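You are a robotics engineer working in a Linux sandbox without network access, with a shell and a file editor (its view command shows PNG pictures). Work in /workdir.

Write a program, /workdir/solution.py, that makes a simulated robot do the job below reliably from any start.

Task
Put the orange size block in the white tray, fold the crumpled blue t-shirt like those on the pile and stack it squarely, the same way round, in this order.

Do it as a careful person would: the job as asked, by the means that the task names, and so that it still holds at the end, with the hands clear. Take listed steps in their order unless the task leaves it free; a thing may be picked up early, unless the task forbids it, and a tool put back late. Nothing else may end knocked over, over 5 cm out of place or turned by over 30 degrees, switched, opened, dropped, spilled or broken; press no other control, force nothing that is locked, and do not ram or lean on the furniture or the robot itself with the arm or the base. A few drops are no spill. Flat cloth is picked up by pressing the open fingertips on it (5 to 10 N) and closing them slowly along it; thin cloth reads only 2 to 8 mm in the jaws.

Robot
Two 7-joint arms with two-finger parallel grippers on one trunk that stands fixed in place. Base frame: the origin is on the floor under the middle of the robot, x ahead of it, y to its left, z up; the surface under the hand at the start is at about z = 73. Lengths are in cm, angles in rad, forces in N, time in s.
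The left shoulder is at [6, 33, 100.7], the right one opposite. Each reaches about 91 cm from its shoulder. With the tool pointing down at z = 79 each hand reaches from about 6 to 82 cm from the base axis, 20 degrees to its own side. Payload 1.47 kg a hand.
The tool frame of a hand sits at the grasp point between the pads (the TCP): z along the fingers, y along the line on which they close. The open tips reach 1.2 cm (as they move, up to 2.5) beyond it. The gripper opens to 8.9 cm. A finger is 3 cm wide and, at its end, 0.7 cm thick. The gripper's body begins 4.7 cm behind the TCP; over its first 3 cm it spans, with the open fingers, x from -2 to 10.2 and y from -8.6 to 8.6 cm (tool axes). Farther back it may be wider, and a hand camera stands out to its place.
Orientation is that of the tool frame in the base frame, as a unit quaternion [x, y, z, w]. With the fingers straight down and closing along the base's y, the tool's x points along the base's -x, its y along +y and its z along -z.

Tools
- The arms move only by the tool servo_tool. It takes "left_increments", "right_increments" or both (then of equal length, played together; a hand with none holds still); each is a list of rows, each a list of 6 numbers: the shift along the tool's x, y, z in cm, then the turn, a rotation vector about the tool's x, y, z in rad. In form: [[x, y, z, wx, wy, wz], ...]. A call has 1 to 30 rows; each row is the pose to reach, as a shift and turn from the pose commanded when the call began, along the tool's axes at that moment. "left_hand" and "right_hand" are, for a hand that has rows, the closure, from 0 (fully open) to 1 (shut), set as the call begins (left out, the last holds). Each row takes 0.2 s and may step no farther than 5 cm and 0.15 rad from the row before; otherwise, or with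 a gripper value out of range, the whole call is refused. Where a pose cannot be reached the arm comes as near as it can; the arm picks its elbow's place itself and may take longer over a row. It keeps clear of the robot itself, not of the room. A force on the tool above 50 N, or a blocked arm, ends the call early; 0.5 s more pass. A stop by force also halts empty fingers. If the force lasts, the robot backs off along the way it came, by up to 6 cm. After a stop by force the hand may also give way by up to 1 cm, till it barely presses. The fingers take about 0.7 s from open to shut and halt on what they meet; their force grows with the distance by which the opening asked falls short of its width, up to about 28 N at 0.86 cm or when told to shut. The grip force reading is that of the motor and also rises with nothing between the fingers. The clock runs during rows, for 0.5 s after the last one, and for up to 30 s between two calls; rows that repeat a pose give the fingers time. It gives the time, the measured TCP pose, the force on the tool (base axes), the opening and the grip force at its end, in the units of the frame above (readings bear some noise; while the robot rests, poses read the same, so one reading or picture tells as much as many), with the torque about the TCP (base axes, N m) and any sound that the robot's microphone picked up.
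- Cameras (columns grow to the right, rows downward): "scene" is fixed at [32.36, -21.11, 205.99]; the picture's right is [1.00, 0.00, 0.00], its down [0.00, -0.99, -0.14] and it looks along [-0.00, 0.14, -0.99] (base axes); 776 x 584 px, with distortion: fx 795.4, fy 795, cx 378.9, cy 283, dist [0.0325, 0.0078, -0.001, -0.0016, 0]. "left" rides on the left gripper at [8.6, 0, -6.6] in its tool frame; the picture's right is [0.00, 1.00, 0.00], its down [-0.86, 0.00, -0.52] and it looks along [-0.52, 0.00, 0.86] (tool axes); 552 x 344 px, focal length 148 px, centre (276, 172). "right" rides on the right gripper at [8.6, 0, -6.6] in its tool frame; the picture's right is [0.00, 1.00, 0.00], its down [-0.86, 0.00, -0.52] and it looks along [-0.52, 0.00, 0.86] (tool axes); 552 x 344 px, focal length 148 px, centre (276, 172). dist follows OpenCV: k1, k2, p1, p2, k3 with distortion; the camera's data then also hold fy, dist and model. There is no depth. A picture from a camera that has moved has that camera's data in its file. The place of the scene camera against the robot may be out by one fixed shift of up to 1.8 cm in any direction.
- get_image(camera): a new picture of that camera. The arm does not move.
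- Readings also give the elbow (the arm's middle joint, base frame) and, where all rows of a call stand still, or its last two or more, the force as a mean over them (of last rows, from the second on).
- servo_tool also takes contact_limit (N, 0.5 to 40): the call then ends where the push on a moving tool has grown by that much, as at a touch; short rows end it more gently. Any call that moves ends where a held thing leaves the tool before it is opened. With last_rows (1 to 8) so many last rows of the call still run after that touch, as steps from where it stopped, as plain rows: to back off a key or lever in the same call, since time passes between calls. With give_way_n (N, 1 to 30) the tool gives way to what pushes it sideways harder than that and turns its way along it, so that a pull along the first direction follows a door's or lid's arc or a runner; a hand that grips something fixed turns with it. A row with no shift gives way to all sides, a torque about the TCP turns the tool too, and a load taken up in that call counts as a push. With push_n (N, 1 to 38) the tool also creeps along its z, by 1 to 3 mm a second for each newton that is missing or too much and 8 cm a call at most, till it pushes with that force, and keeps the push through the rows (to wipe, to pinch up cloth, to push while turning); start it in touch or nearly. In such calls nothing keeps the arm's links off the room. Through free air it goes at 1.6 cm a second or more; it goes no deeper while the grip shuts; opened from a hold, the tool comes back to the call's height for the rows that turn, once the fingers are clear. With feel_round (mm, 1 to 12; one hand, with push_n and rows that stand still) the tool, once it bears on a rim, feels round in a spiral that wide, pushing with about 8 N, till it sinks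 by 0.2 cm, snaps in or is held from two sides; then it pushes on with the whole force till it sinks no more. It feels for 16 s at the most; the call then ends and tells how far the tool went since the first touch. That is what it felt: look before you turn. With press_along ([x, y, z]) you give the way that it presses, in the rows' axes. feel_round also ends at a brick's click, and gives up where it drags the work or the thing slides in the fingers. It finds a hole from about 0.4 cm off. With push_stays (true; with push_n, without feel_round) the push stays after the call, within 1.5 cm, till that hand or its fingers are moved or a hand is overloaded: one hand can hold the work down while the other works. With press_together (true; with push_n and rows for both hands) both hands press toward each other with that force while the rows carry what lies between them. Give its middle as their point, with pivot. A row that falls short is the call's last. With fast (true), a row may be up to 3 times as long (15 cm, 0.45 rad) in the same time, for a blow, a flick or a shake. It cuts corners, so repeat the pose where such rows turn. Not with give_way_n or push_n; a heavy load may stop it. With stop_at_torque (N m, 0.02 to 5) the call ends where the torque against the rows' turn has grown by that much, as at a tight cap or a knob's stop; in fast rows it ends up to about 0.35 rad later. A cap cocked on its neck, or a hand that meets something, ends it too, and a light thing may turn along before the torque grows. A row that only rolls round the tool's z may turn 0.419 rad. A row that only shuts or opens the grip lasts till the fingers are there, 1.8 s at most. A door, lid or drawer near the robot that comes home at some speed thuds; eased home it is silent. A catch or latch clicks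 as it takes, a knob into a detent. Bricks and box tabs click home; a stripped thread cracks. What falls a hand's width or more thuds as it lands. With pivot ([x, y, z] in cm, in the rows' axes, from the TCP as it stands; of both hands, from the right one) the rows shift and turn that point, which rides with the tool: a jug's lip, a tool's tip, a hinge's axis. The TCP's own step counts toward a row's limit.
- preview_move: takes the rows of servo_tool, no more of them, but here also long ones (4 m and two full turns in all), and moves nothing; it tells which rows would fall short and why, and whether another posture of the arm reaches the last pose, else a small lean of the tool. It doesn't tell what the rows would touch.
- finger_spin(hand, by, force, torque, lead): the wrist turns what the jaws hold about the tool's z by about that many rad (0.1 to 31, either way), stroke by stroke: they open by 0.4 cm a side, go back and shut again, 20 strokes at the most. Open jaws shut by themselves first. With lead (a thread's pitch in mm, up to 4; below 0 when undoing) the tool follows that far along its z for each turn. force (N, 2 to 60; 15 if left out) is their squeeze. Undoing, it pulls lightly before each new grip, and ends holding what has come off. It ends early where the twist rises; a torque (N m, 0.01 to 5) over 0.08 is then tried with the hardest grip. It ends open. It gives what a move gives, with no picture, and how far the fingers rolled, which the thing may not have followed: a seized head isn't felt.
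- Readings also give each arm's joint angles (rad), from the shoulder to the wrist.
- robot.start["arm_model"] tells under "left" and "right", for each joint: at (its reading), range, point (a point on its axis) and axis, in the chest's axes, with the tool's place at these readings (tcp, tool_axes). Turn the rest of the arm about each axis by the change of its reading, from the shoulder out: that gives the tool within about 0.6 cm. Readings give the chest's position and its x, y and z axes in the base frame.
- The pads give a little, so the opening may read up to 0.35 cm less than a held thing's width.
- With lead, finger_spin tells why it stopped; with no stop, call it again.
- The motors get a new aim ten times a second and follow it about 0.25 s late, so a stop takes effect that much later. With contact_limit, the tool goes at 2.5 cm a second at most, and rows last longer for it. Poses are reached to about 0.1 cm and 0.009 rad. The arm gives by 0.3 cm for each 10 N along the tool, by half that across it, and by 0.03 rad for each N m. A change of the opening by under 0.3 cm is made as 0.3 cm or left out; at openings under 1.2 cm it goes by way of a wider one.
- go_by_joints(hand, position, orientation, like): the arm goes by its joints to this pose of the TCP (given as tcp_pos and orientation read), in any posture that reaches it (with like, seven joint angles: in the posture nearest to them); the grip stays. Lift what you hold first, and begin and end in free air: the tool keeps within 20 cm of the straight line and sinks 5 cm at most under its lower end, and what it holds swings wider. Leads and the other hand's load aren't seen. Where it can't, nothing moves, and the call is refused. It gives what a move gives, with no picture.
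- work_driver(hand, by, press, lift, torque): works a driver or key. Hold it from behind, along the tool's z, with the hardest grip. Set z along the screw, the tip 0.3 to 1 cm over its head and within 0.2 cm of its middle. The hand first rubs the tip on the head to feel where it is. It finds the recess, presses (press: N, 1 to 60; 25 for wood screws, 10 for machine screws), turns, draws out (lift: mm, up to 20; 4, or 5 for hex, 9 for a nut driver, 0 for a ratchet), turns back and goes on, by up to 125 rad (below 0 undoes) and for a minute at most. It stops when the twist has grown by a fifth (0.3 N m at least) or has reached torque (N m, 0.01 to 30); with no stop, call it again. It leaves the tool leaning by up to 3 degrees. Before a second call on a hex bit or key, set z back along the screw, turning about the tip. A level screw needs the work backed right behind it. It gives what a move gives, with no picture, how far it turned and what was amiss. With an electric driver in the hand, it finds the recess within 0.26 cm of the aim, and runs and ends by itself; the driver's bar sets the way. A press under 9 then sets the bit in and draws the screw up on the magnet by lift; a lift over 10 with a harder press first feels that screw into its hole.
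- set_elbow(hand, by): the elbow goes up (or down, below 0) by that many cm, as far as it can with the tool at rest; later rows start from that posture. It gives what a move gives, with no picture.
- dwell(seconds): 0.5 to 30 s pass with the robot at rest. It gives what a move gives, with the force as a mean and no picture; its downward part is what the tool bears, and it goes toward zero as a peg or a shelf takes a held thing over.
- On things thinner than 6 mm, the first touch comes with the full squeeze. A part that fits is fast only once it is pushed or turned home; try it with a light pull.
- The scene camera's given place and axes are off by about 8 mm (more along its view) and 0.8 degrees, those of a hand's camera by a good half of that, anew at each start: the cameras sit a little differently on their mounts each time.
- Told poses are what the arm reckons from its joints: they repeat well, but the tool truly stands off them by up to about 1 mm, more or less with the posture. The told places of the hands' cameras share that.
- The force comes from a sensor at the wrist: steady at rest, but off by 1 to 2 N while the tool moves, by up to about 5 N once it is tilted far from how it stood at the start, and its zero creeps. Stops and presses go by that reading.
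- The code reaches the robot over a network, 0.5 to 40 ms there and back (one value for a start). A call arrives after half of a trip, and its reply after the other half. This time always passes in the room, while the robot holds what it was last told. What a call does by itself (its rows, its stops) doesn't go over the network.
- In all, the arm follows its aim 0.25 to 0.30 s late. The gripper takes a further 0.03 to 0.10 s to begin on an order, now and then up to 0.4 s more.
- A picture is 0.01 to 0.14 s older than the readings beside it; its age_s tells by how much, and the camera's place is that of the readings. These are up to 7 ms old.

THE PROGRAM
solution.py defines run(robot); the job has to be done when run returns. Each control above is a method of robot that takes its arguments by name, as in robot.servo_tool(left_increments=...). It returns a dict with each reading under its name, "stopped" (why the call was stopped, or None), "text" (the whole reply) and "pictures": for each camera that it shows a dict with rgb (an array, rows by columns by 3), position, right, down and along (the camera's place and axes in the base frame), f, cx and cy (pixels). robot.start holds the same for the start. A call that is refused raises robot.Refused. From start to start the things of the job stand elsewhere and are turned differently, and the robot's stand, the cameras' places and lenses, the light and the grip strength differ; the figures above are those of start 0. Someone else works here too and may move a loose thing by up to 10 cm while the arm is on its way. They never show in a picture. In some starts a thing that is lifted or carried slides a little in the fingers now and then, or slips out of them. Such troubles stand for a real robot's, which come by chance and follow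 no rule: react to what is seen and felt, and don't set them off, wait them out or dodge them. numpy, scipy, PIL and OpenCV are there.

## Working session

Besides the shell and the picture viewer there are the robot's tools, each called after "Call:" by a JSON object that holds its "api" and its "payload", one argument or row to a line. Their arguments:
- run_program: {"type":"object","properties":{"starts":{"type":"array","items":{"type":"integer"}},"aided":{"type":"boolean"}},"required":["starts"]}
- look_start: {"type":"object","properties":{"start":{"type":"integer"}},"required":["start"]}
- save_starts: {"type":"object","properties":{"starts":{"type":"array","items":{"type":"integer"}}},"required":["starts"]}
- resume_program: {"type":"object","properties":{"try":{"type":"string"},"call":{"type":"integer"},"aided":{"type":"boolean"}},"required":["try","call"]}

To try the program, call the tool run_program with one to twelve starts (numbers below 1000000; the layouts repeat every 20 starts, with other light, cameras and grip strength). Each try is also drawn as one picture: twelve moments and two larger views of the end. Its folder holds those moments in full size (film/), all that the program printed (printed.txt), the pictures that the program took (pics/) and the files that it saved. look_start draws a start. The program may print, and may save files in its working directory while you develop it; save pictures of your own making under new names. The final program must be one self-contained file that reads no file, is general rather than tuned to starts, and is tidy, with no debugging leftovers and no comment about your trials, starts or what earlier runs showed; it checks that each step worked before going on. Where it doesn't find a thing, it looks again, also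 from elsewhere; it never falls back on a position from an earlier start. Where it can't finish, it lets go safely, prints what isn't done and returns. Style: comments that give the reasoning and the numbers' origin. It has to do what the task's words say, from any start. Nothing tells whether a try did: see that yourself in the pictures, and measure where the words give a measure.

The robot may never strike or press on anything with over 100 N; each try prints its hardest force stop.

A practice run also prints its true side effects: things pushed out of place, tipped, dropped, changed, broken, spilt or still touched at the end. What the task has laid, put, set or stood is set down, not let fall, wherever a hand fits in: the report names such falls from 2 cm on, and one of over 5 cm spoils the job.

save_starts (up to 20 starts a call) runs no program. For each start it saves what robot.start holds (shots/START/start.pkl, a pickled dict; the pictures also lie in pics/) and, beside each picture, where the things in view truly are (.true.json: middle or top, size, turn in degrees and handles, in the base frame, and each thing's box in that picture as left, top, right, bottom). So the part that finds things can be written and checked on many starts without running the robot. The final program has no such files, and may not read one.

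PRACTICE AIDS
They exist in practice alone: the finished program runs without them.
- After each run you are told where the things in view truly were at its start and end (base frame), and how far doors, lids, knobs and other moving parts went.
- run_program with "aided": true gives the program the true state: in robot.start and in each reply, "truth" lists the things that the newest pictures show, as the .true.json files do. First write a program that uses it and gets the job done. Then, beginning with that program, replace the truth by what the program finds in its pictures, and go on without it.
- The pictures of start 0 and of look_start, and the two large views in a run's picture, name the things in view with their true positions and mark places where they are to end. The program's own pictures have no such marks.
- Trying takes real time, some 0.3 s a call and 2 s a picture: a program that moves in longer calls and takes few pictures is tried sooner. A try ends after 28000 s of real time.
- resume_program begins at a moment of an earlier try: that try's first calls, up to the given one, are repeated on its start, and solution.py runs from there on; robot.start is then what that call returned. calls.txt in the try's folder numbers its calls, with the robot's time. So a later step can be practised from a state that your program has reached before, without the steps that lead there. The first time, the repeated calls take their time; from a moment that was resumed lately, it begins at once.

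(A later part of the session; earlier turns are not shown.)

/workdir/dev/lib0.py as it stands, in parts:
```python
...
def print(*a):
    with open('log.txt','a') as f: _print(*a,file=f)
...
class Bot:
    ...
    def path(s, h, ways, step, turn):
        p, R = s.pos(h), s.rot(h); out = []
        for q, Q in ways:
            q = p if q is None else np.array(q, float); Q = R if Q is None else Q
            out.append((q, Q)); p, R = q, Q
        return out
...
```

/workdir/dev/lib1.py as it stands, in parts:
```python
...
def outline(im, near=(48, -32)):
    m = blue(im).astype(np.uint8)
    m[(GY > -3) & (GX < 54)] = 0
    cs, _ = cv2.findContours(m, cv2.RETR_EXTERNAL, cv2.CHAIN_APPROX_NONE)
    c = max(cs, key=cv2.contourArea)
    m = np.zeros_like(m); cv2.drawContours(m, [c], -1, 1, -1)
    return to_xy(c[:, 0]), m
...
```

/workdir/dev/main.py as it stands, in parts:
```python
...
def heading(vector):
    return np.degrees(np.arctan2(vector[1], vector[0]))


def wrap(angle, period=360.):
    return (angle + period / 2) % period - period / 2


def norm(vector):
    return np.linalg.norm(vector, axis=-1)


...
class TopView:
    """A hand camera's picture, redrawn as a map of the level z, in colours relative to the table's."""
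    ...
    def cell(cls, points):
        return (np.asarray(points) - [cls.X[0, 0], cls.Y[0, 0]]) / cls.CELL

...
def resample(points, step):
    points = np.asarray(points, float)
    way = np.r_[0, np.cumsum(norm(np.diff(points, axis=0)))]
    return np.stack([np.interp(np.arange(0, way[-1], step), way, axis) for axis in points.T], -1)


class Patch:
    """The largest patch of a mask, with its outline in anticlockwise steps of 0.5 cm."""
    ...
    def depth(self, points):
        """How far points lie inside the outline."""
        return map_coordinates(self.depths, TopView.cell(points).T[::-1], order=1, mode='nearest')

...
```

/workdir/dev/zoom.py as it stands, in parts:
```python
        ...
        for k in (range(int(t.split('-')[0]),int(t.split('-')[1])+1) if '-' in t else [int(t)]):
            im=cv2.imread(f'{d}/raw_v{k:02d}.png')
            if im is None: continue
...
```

```bash
cd /workdir; sed -n 860,1400p dev/main.py; cat dev/tail.py; cat dev/build.sh dev/ed.py dev/seq.py dev/grid.py
```

```text
# ---- dev hooks
import time as _time
_T0 = _time.time(); _N = [0]; _S = {}
def _fmt(a):
    if isinstance(a, (float, np.floating)): return f'{a:.2f}'
    if isinstance(a, np.ndarray): return str(np.round(a, 1).tolist())
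    if isinstance(a, (list, tuple)): return '[' + ', '.join(_fmt(x) for x in a) + ']'
    return str(a)
def _log(*a):
    with open('log.txt', 'a') as f: f.write(' '.join(_fmt(x) for x in a) + '\n')
def note(*a, view=None, lines=(), marks=()):
    tag = ''
    if view is not None:
        tag = f'v{_N[0]:02d}'; _N[0] += 1
        im = np.ascontiguousarray(view.rgb[..., ::-1])
        cv2.imwrite(f'raw_{tag}.png', im[::-1])
        im = cv2.resize(im, None, fx=2, fy=2, interpolation=cv2.INTER_CUBIC)
        for l, c in zip(lines, [(0, 255, 255), (0, 0, 255), (0, 255, 0)]):
            cv2.polylines(im, [np.round(TopView.cell(l) * 2 + .5).astype(np.int32)], False, c, 1, cv2.LINE_AA)
        for m in marks or ():
            cv2.circle(im, tuple(np.round(TopView.cell(m) * 2 + .5).astype(int).tolist()), 4, (255, 0, 255), -1)
        cv2.imwrite(f'{tag}.png', im[::-1])
        t = [t for t in _S.get('truth') or [] if t['name'] == 'blue t-shirt']
        if t: _log('    truth', {k: t[0][k] for k in ('own_corners', 'neck', 'lies_open', 'top_z')})
    _log('##', tag, f"t={_S.get('t', 0):.0f} call={_S.get('n', 0)} real={_time.time() - _T0:.0f}", *a)
class _Spy:
    def __init__(s, robot): s.r = robot; s.start = robot.start; s.Refused = robot.Refused
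    def __getattr__(s, name):
        def f(**kw):
            try: r = getattr(s.r, name)(**kw)
            except s.Refused as e:
                _log('  REFUSED', name, e); raise
            _S['n'] = _S.get('n', 0) + 1
            if 'time_s' in r: _S['t'] = r['time_s']
            if name == 'get_image': _S['truth'] = r.get('truth')
            else:
                hs = [h for h in ('left', 'right') if h + '_increments' in kw or kw.get('hand') == h]
                n = max([len(kw.get(h + '_increments', [])) for h in hs] + [0])
                _log(f"  {_S['n']} {r['time_s']:.1f} {name[:5]} n={n}", *[k for k in kw if k in ('push_n', 'contact_limit')], *[f"{h[0].upper()} {r[h + '_tcp_pos']} F={r[h + '_force']} g={r[h + '_finger_gap']} j={np.round(r[h + '_joint angles'], 1).tolist()}" for h in hs], 'STOP ' + str(r['stopped']) if r['stopped'] else '', 'TEXT ' + r['text'][:300].replace('\n', '|') if 'short' in r['text'] else '')
            return r
        return f
_run = run
def run(robot):
    import traceback
    try: _entry(_Spy(robot))
    except Exception: _log(traceback.format_exc())
    _log('END', f"t={_S.get('t', 0):.0f} real={_time.time() - _T0:.0f}")
_entry = _run
#!/bin/bash
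cd /workdir/dev; cat main.py tail.py $1 > ../solution.py; python3 -m py_compile ../solution.py; date
s=open('/workdir/dev/main.py').read()
def rep(a,b):
    global s
    assert s.count(a)==1,(s.count(a),a); s=s.replace(a,b)
def between(a,b,new):
    global s
    i=s.index(a); j=s.index(b,i); s=s[:i]+new+s[j:]
def save(): open('/workdir/dev/main.py','w').write(s)
import sys,glob,re
for d in sorted(glob.glob(f'/workdir/runs/{sys.argv[1]}_start*'),key=lambda d:int(d.split('start')[1])):
    o=[]
    for l in open(d+'/log.txt'):
        m=re.match(r'## (v\d+)? t=(\S+) call=\S+ real=\S+ (.*)',l)
        if m:
            w=m[3].split(); k=(m[1] or 'v')[1:]
            if w[0]=='spread': o.append(f"{k}:{dict(streak='k',stretch='S',lay_from_hem='L',quarter_turn='Q',flat='FLAT').get(w[1],w[1])}")
            elif w[0]=='SETBACK': o.append('['+' '.join(w[1:])[:42]+']')
            elif w[0] in('track','result'): o.append(f'{k}:{w[0]}')
        elif l.startswith('END'): o.append(l.strip())
        elif 'Error' in l: o.append(l.strip())
    print(d.split('start')[1],' '.join(o))
import sys,glob,cv2,numpy as np,re
# grid.py cols scale dir:tag ...
cols,sc=int(sys.argv[1]),float(sys.argv[2]); r=[]
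for a in sys.argv[3:]:
    d,tags=a.split(':'); d=glob.glob(f'/workdir/runs/{d.replace("/","_start")}')[0]
    L={m[0]:m[1] for m in re.findall(r'## (v\d+) t=\S+ call=\S+ real=\S+ (.*)',open(d+'/log.txt').read())}
    for t in tags.split(','):
        for k in (range(int(t.split('-')[0]),int(t.split('-')[1])+1) if '-' in t else [int(t)]):
            f=f'{d}/v{k:02d}.png'; im=cv2.imread(f)
            if im is None: continue
            w=L.get(f'v{k:02d}','').split()
            im=im[20:520,70:520] if w and w[0] in('pile','result') else im[290:790,70:520]
            im=cv2.resize(im,(int(450*sc),int(500*sc)),interpolation=cv2.INTER_AREA)
            cv2.putText(im,f'{a.split(":")[0]}:{k} '+' '.join(w[1:2] if w and w[0]=='spread' else w[:1]),(2,11),0,.42,(0,0,0),1); r.append(im)
while len(r)%cols: r.append(r[0]*0)
cv2.imwrite('/workdir/dev/a.png',np.vstack([np.hstack(r[i:i+cols]) for i in range(0,len(r),cols)]))
```

```bash
cd /workdir; python3 dev/seq.py 033; python3 dev/grid.py 8 0.5 033/5:1-40
```

```text
0 01:k 02:k 03:S 04:L 05:FLAT 06:track 07:track 09:track 10:result END t=226 real=2078
1 01:k 02:k 03:S 04:S 05:L 06:FLAT 07:track 08:track 10:track 11:result END t=242 real=2100
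2 01:k 02:k 03:S 04:S 05:L 06:S 07:Q 08:k 09:k 10:S 11:S 12:S 13:k 14:S 15:S 16:L 17:S 18:L 19:k 20:S 21:S 22:S 23:k 24:S [the shirt would not lie flat] END t=582 real=4780
3 01:k 02:S 03:S 04:L 05:S 06:Q 07:k 08:S [the right hand holds no cloth] 09:k 10:S 11:L 12:S 13:Q 14:k 15:k 16:S 17:S 18:L 19:FLAT 20:track 21:track [a side is not folded under] 22:k 23:S 24:S 25:S 26:k [the shirt would not lie flat] END t=590 real=4994
4 01:k 02:k 03:S 04:L 05:S 06:S 07:S 08:L 09:FLAT 10:track 11:track 13:track 14:result [the shirt does not lie squarely on the pil] 15:k 16:k 17:S 18:S 19:L 20:S 21:L 22:FLAT 23:track 24:track 26:track 27:result [the shirt does not lie squarely on the pil] END t=583 real=4698
5 [stopped in row 8 (left hand): the held thi] 01:k 02:k 03:S 04:S 05:S 06:k 07:S 08:S 09:k 10:S 11:S 12:S 13:k 14:k 15:S 16:S 17:L 18:FLAT 19:track [the collar is out of place] 20:k 21:S 22:S 23:S 24:k 25:S 26:S 27:S [the shirt would not lie flat] END t=586 real=5333
6 01:k 02:k 03:S 04:S 05:S 06:L 07:FLAT 08:track 09:track 11:track 12:result END t=265 real=2374
7 01:k 02:k 03:S 04:S 05:L 06:FLAT 07:track 08:track 10:track 11:result END t=238 real=2363
8 01:k 02:k 03:S 04:S 05:L 06:S 07:L 08:FLAT 09:track 10:track 12:track 13:result END t=278 real=2398
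10 01:k 02:k 03:S 04:S 05:S 06:L 07:FLAT 08:track [the collar is out of place] 09:k 10:S 11:S 12:S 13:k 14:S 15:S 16:S 17:k 18:k 19:S 20:S 21:S 22:k 23:S 24:S 25:S 26:k [the shirt would not lie flat] END t=591 real=5350
13 01:k 02:S 03:S 04:L 05:FLAT 06:track 07:track 09:track 10:result END t=218 real=1858
14 01:k 02:k 03:S 04:S 05:L 06:S 07:Q 08:k 09:k 10:S 11:S 12:L 13:FLAT 14:track [the collar is out of place] 15:k 16:S 17:S 18:L 19:FLAT 20:track [the collar is out of place] 21:L 22:S 23:L 24:FLAT 25:track 26:track 28:track 29:result [the shirt does not lie squarely on the pil] END t=586 real=5174[ WARN:0@0.309] global loadsave.cpp:275 findDecoder imread_('/workdir/runs/033_start5/v28.png'): can't open/read file: check file path/integrity
[ WARN:0@0.309] global loadsave.cpp:275 findDecoder imread_('/workdir/runs/033_start5/v29.png'): can't open/read file: check file path/integrity
[ WARN:0@0.309] global loadsave.cpp:275 findDecoder imread_('/workdir/runs/033_start5/v30.png'): can't open/read file: check file path/integrity
[ WARN:0@0.309] global loadsave.cpp:275 findDecoder imread_('/workdir/runs/033_start5/v31.png'): can't open/read file: check file path/integrity
[ WARN:0@0.309] global loadsave.cpp:275 findDecoder imread_('/workdir/runs/033_start5/v32.png'): can't open/read file: check file path/integrity
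[ WARN:0@0.309] global loadsave.cpp:275 findDecoder imread_('/workdir/runs/033_start5/v33.png'): can't open/read file: check file path/integrity
[ WARN:0@0.309] global loadsave.cpp:275 findDecoder imread_('/workdir/runs/033_start5/v34.png'): can't open/read file: check file path/integrity
[ WARN:0@0.309] global loadsave.cpp:275 findDecoder imread_('/workdir/runs/033_start5/v35.png'): can't open/read file: check file path/integrity
[ WARN:0@0.309] global loadsave.cpp:275 findDecoder imread_('/workdir/runs/033_start5/v36.png'): can't open/read file: check file path/integrity
[ WARN:0@0.309] global loadsave.cpp:275 findDecoder imread_('/workdir/runs/033_start5/v37.png'): can't open/read file: check file path/integrity
[ WARN:0@0.309] global loadsave.cpp:275 findDecoder imread_('/workdir/runs/033_start5/v38.png'): can't open/read file: check file path/integrity
[ WARN:0@0.309] global loadsave.cpp:275 findDecoder imread_('/workdir/runs/033_start5/v39.png'): can't open/read file: check file path/integrity
[ WARN:0@0.309] global loadsave.cpp:275 findDecoder imread_('/workdir/runs/033_start5/v40.png'): can't open/read file: check file path/integrity
```

View /workdir/dev/a.png

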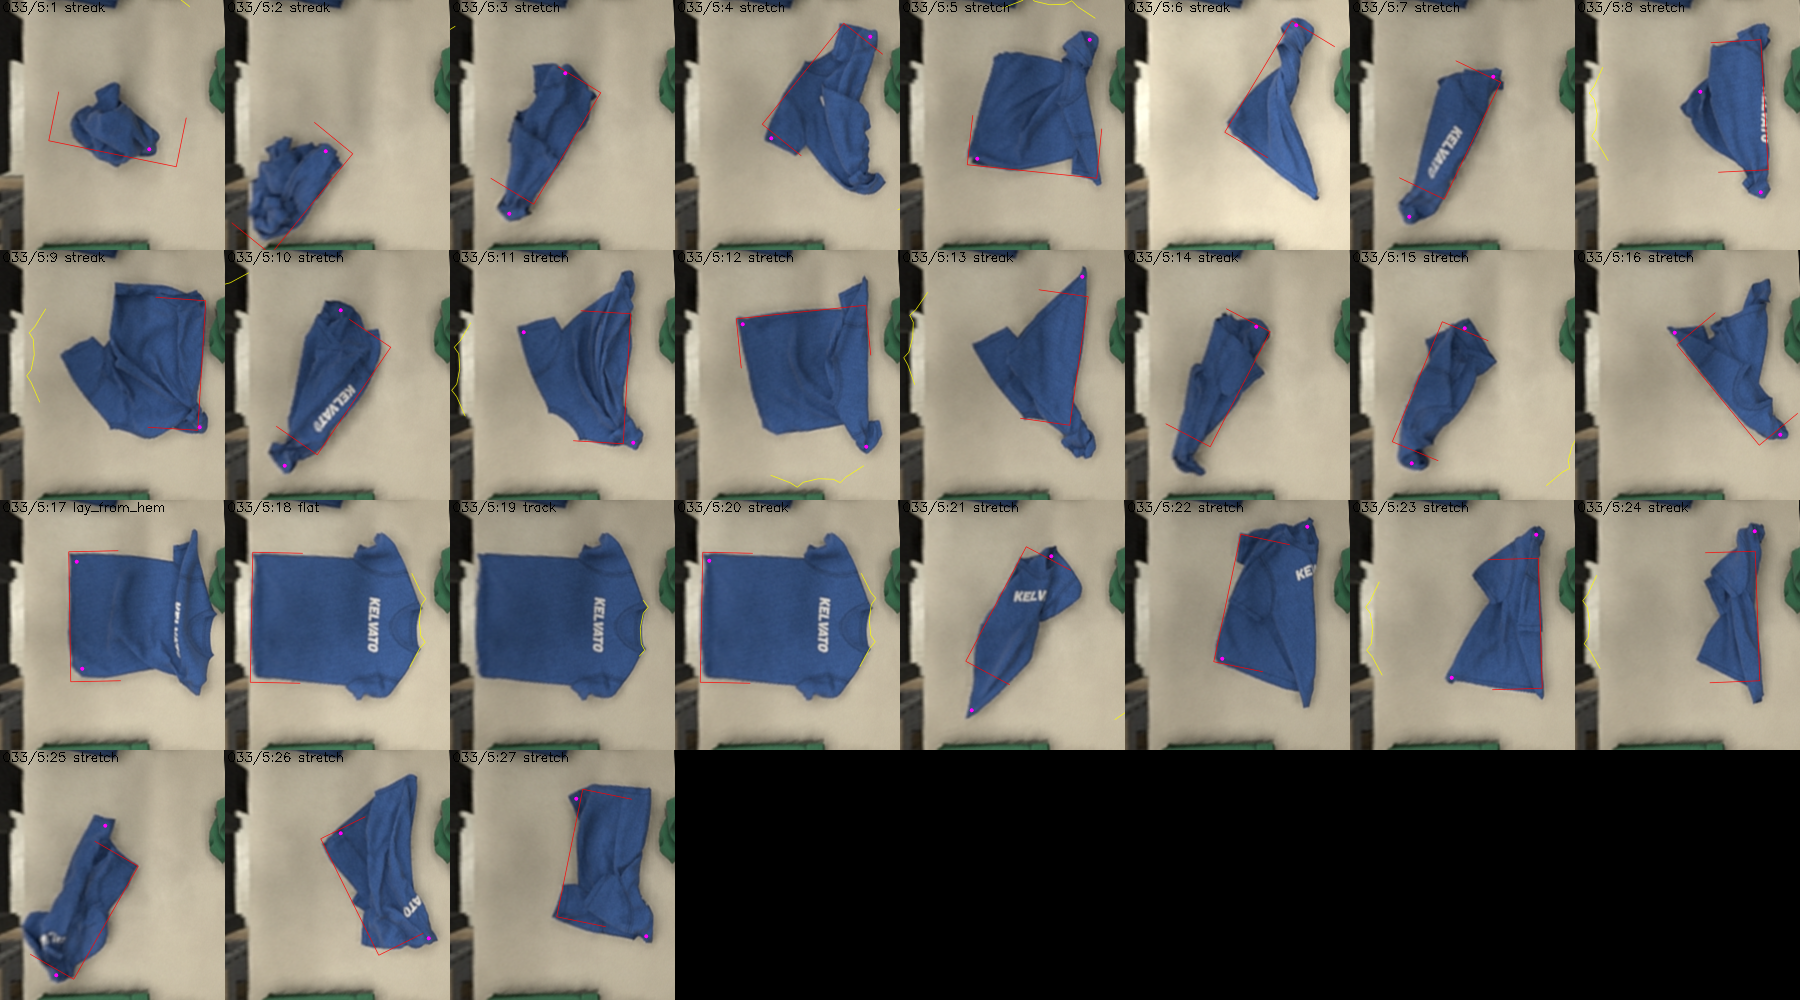

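```bash
cd /workdir; python3 dev/grid.py 8 0.5 033/10:1-26 033/14:1-14
```

```text
(no output)
```

View /workdir/dev/a.png

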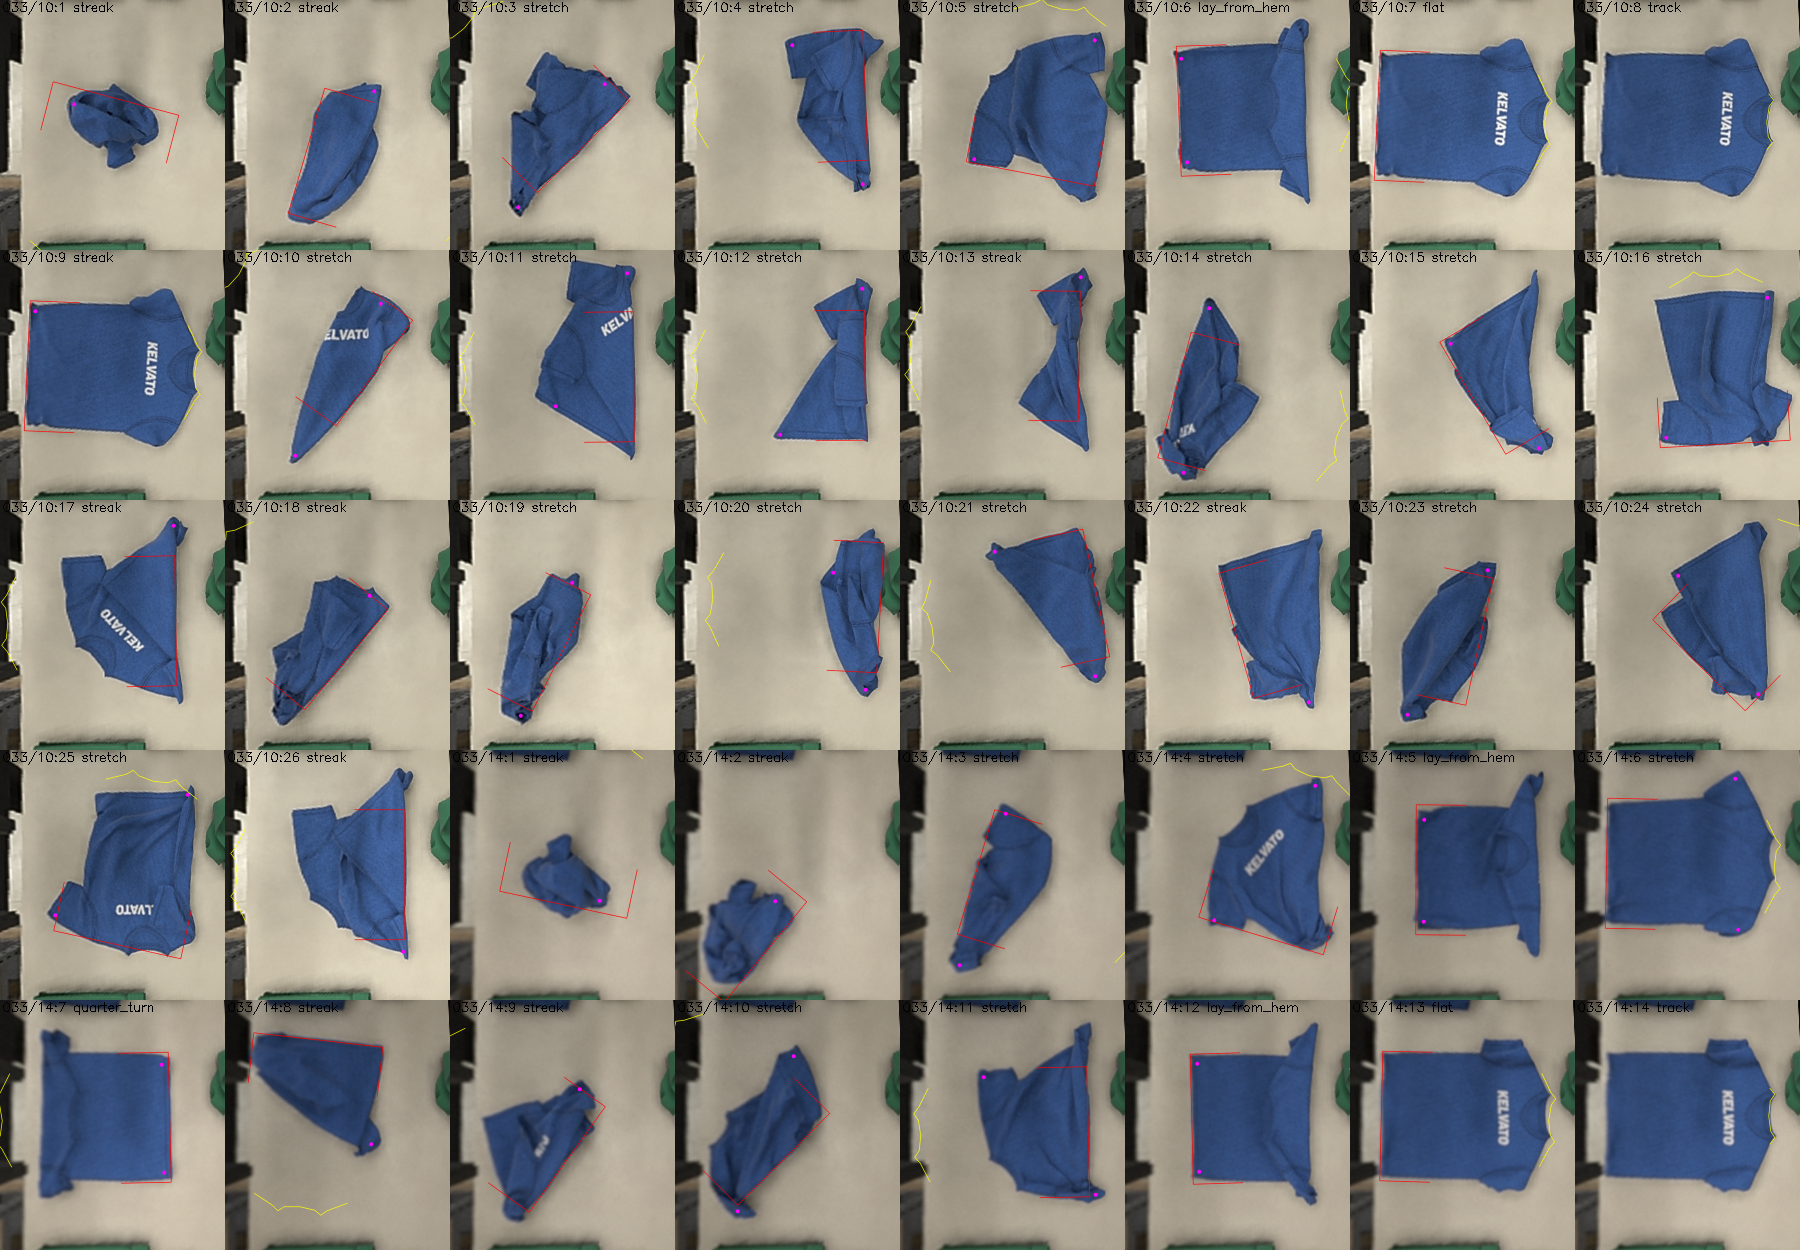

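```bash
cd /workdir; cat > dev/views.py <<'EOF'
import glob,re,cv2,numpy as np,sys
sys.path.insert(0,'/workdir/dev')
src=open('/workdir/dev/main.py').read()
M={'note':lambda *a,**k:None,'_S':{}}
exec(src,M)
globals().update({k:v for k,v in M.items() if not k.startswith('__')})
def load(d,k):
    rgb=np.ascontiguousarray(cv2.imread(f'{d}/raw_v{k:02d}.png')[::-1,:,::-1])
    old=cv2.remap; cv2.remap=lambda *a,**k:rgb
    try: v=TopView(dict(position=np.array([0,0,200.]),along=[0,0,-1],right=[1,0,0],down=[0,-1,0],cx=0,cy=0,f=1,rgb=rgb),73)
    finally: cv2.remap=old
    return v
def seq(d):
    o=[]
    for m in re.finditer(r'## v(\d+) t=\S+ call=\S+ real=\S+ (.*)',open(d+'/log.txt').read()):
        o.append((int(m[1]),m[2].split()))
    return o
def all_spread(pat):
    for d in sorted(glob.glob(f'/workdir/runs/{pat}')):
        try: s=seq(d)
        except FileNotFoundError: continue
        prev='start'; py=-2
        for k,w in s:
            if w[0]=='pile':
                try: py=float(w[2].strip('[],'))-12
                except: pass
            if w[0]=='spread':
                yield d,k,prev,w[1],py
                prev=w[1]
def patch(d,k,py):
    v=load(d,k); return v,Patch(v.cloth&~((v.X<55)&(v.Y>py)),'shirt',60)
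def tile(v,txt,lines=(),marks=(),sc=1.0):
    im=cv2.resize(np.ascontiguousarray(v.rgb[...,::-1]),None,fx=2,fy=2,interpolation=cv2.INTER_CUBIC)
    for l,c in zip(lines,[(0,0,255),(0,255,255),(0,255,0),(255,255,0)]*3):
        cv2.polylines(im,[np.round(TopView.cell(l)*2+.5).astype(np.int32)],False,c,2,cv2.LINE_AA)
    for m in marks: cv2.circle(im,tuple(np.round(TopView.cell(m)*2+.5).astype(int).tolist()),6,(255,0,255),-1)
    im=np.ascontiguousarray(im[::-1][290:790,70:520]); im=cv2.resize(im,(int(450*sc),int(500*sc)),interpolation=cv2.INTER_AREA)
    for i,t in enumerate(txt.split('\n')): cv2.putText(im,t,(2,11+11*i),0,.38,(0,0,0),1)
    return im
def sheet(r,cols,f='/workdir/dev/a.png'):
    r=list(r)
    while len(r)%cols: r.append(r[0]*0)
    cv2.imwrite(f,np.vstack([np.hstack(r[i:i+cols]) for i in range(0,len(r),cols)]))
EOF
python3 - <<'EOF'
exec(open('/workdir/dev/views.py').read())
from collections import Counter
L=list(all_spread('0[23]*_start*'))
print(len(L),Counter(d.split('/')[-1][:3] for d,*_ in L)); print(Counter((p,n) for _,_,p,n,_ in L))
EOF
```

```text
317 Counter({'033': 175, '020': 132, '021': 2, '026': 2, '028': 2, '030': 2, '032': 2})
Counter({('stretch', 'stretch'): 62, ('streak', 'stretch'): 52, ('stretch', 'lay_from_hem'): 42, ('streak', 'streak'): 37, ('lay_from_hem', 'flat'): 25, ('start', 'streak'): 24, ('lay_from_hem', 'stretch'): 23, ('stretch', 'streak'): 16, ('stretch', 'quarter_turn'): 11, ('quarter_turn', 'streak'): 7, ('start', 'lay_from_hem'): 5, ('flat', 'streak'): 5, ('quarter_turn', 'lay_from_hem'): 4, ('lay_from_hem', 'streak'): 3, ('flat', 'lay_from_hem'): 1})
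```

```bash
cd /workdir; cat > /tmp/h.py <<'EOF'
exec(open('/workdir/dev/views.py').read())
def straight_edges(p,tol=.9):
    poly=cv2.approxPolyDP(p.outline.astype(np.float32)[:,None],tol,True)[:,0]
    return [(a,b) for a,b in zip(poly,np.roll(poly,-1,0))]
L=[x for x in all_spread('0[23]*_start*') if x[2] in('stretch','quarter_turn') and x[3] in('stretch','streak')]
r=[]
for d,k,prev,name,py in L:
    v,p=patch(d,k,py)
    E=[(a,b) for a,b in straight_edges(p,1.2) if 22<norm(a-b)<37]
    r.append(tile(v,f"{d.split('/')[-1].replace('_start','/')}:{k} A{p.area:.0f}\n"+' '.join(f'{norm(a-b):.0f}' for a,b in E),[np.array(e) for e in E],sc=.44))
print(len(r)); sheet(r[:45],9,'/workdir/dev/a.png'); sheet(r[45:],9,'/workdir/dev/b.png')
EOF
python3 /tmp/h.py
```

```text
85
```

View /workdir/dev/a.png

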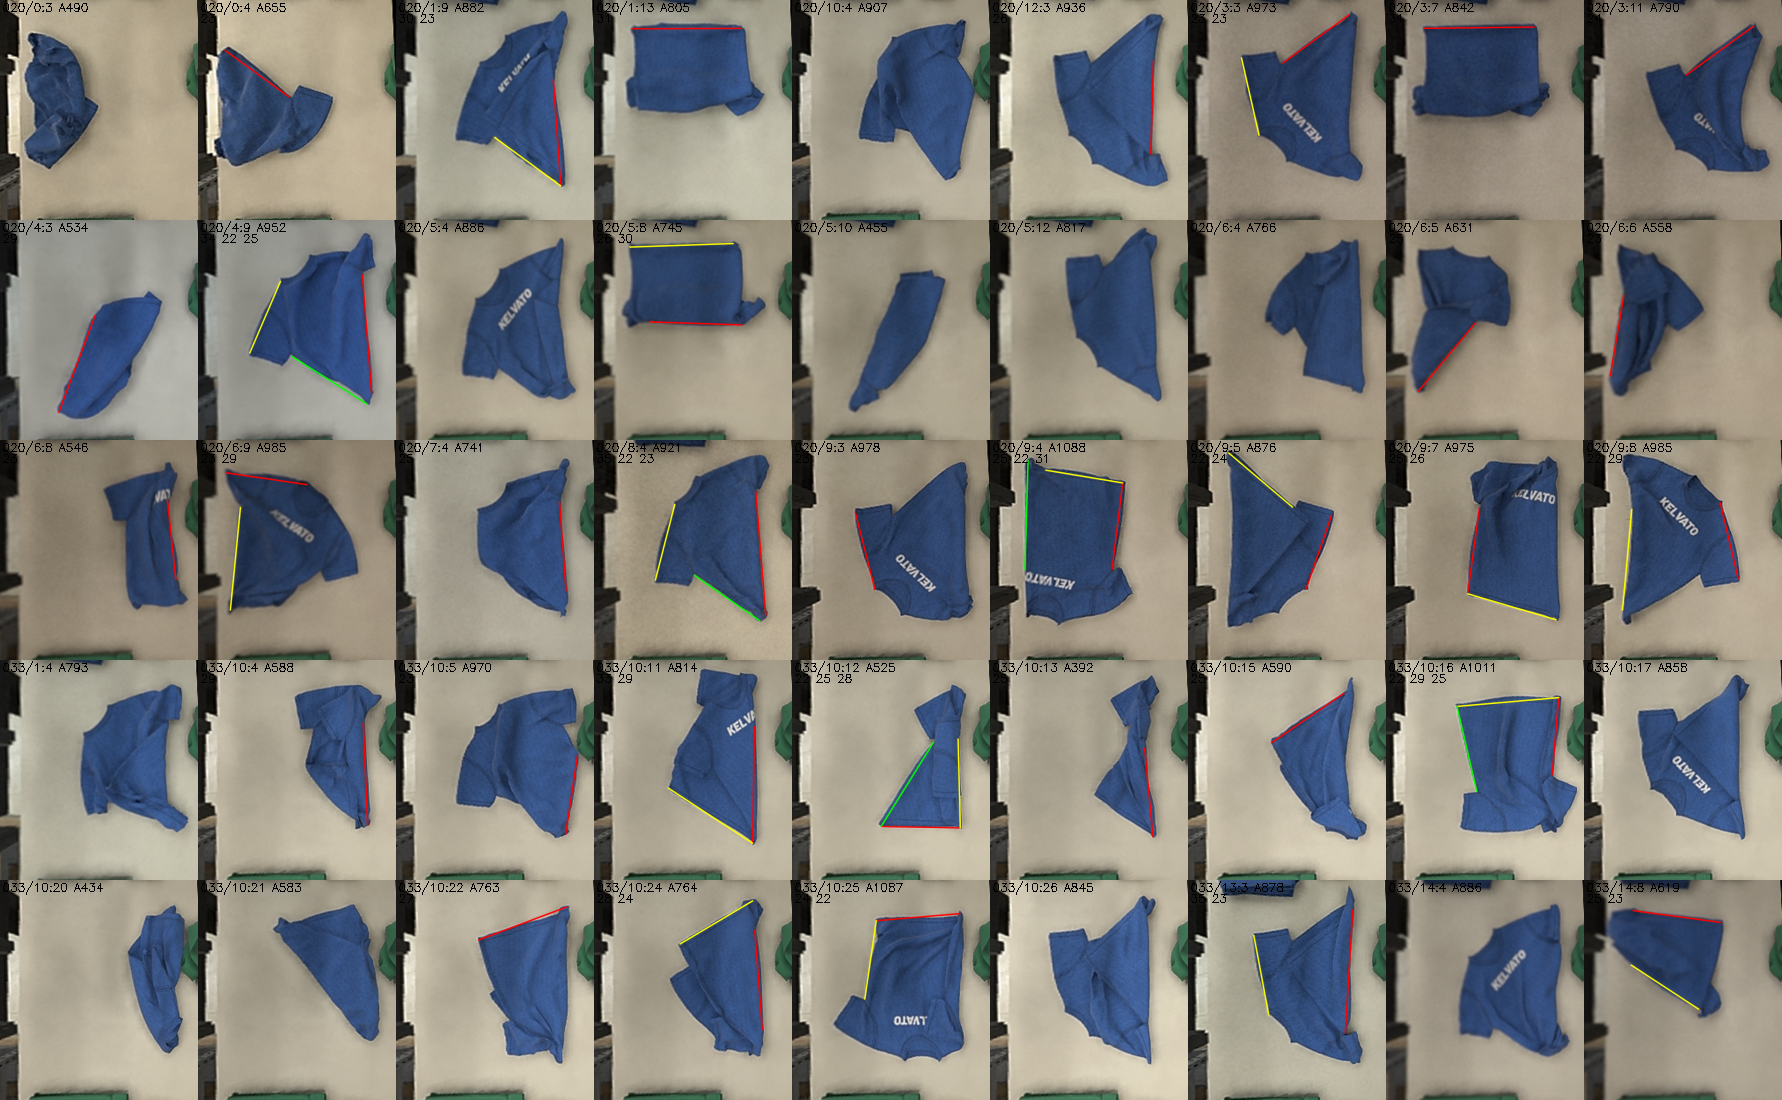

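View /workdir/dev/b.png

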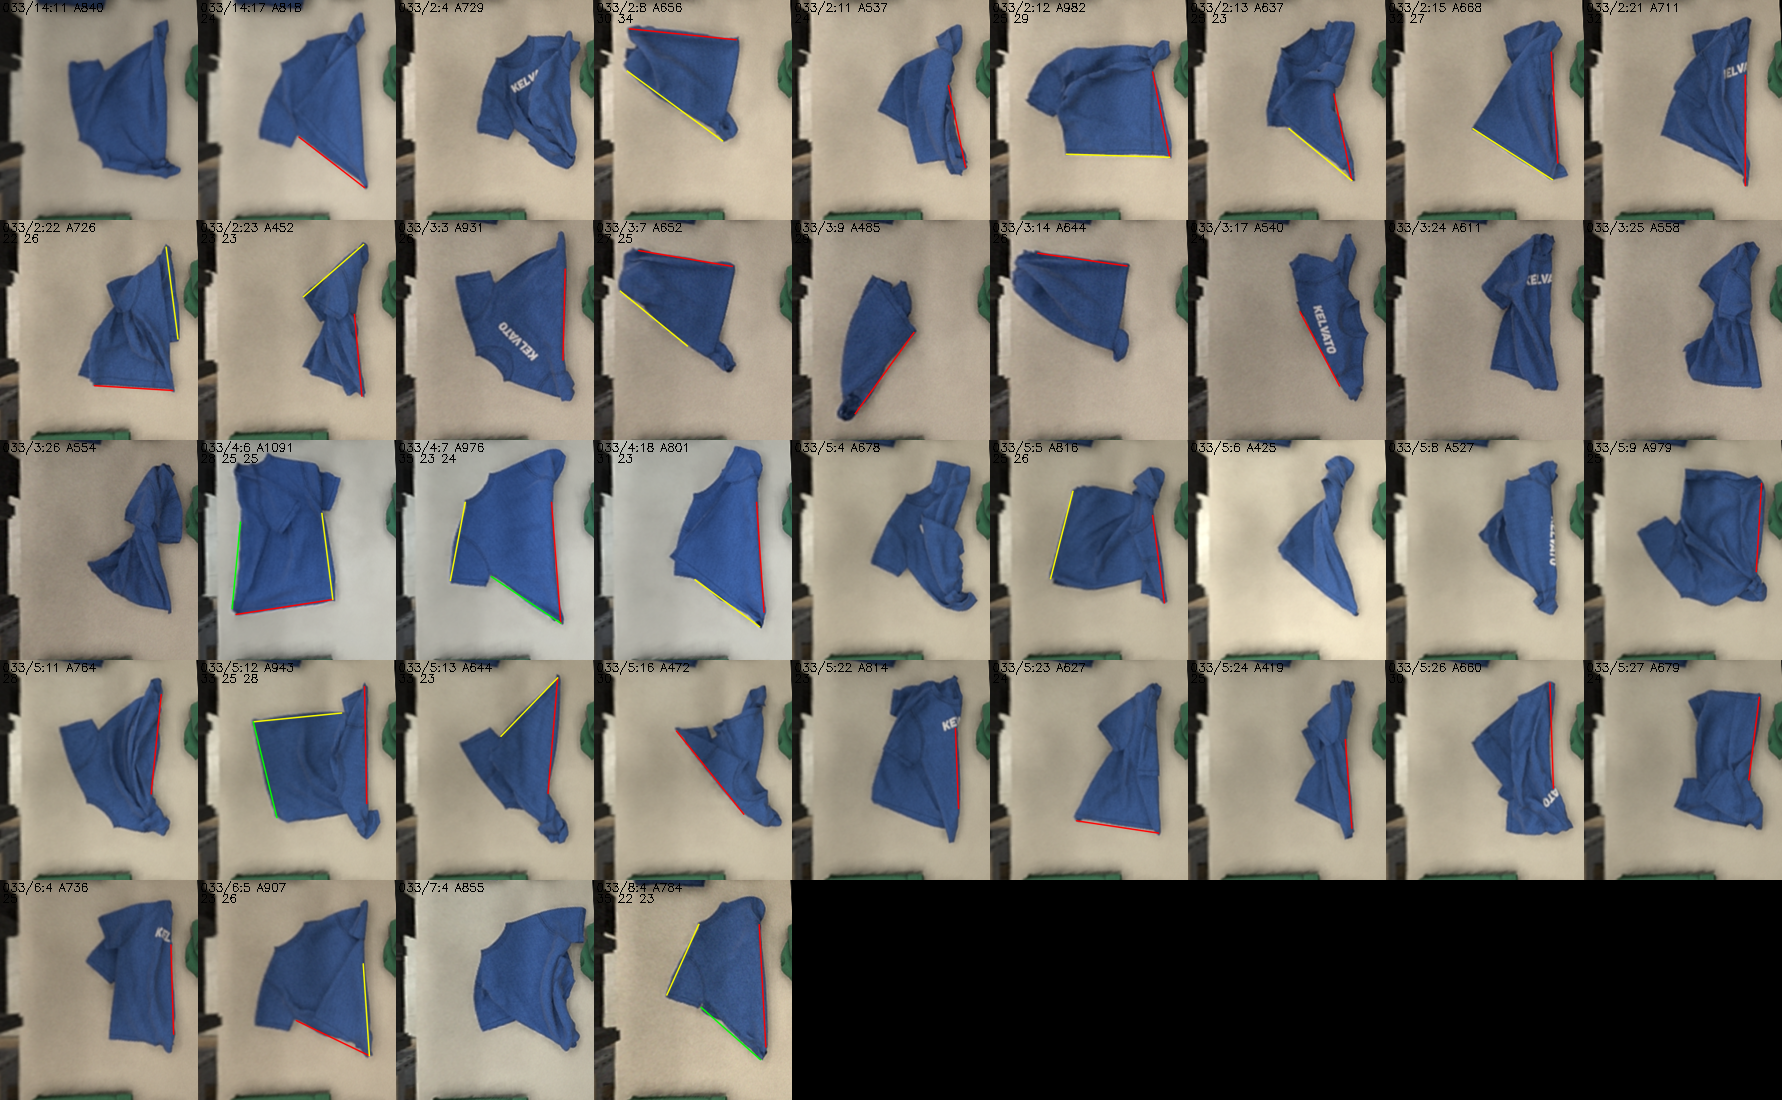

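```bash
cd /workdir; cat > /tmp/h.py <<'EOF'
exec(open('/workdir/dev/views.py').read())
def straight(p):
    c=cv2.approxPolyDP(cv2.convexHull(p.outline.astype(np.float32)),2.2,True)[:,0].astype(float)
    E=np.roll(c,-1,0)-c; H=np.array([heading(e) for e in E])
    T=wrap(H-np.roll(H,1))
    o=[]
    for i,(a,e) in enumerate(zip(c,E)):
        d=p.depth(resample([a,a+e],.5))
        o.append((a,a+e,norm(e),min(T[i],T[(i+1)%len(c)]),d.min(),d.max(),H[i]))
    return o
L=[x for x in all_spread('0[23]*_start*') if x[2] in('stretch','quarter_turn') and x[3] in('stretch','streak')]
r=[]
for d,k,prev,name,py in L:
    v,p=patch(d,k,py)
    E=[e for e in straight(p) if 19<e[2]<36 and e[3]>40 and e[4]>-2.5 and abs(wrap(e[6]-90))>25]
    r.append(tile(v,f"{d.split('/')[-1].replace('_start','/')}:{k} A{p.area:.0f}\n"+'\n'.join(f'{e[2]:.0f} t{e[3]:.0f} {e[4]:.1f} {e[5]:.1f}' for e in E),[np.array(e[:2]) for e in E],sc=.44))
print(len(r)); sheet(r[:45],9,'/workdir/dev/a.png'); sheet(r[45:],9,'/workdir/dev/b.png')
EOF
python3 /tmp/h.py
```

```text
85
```

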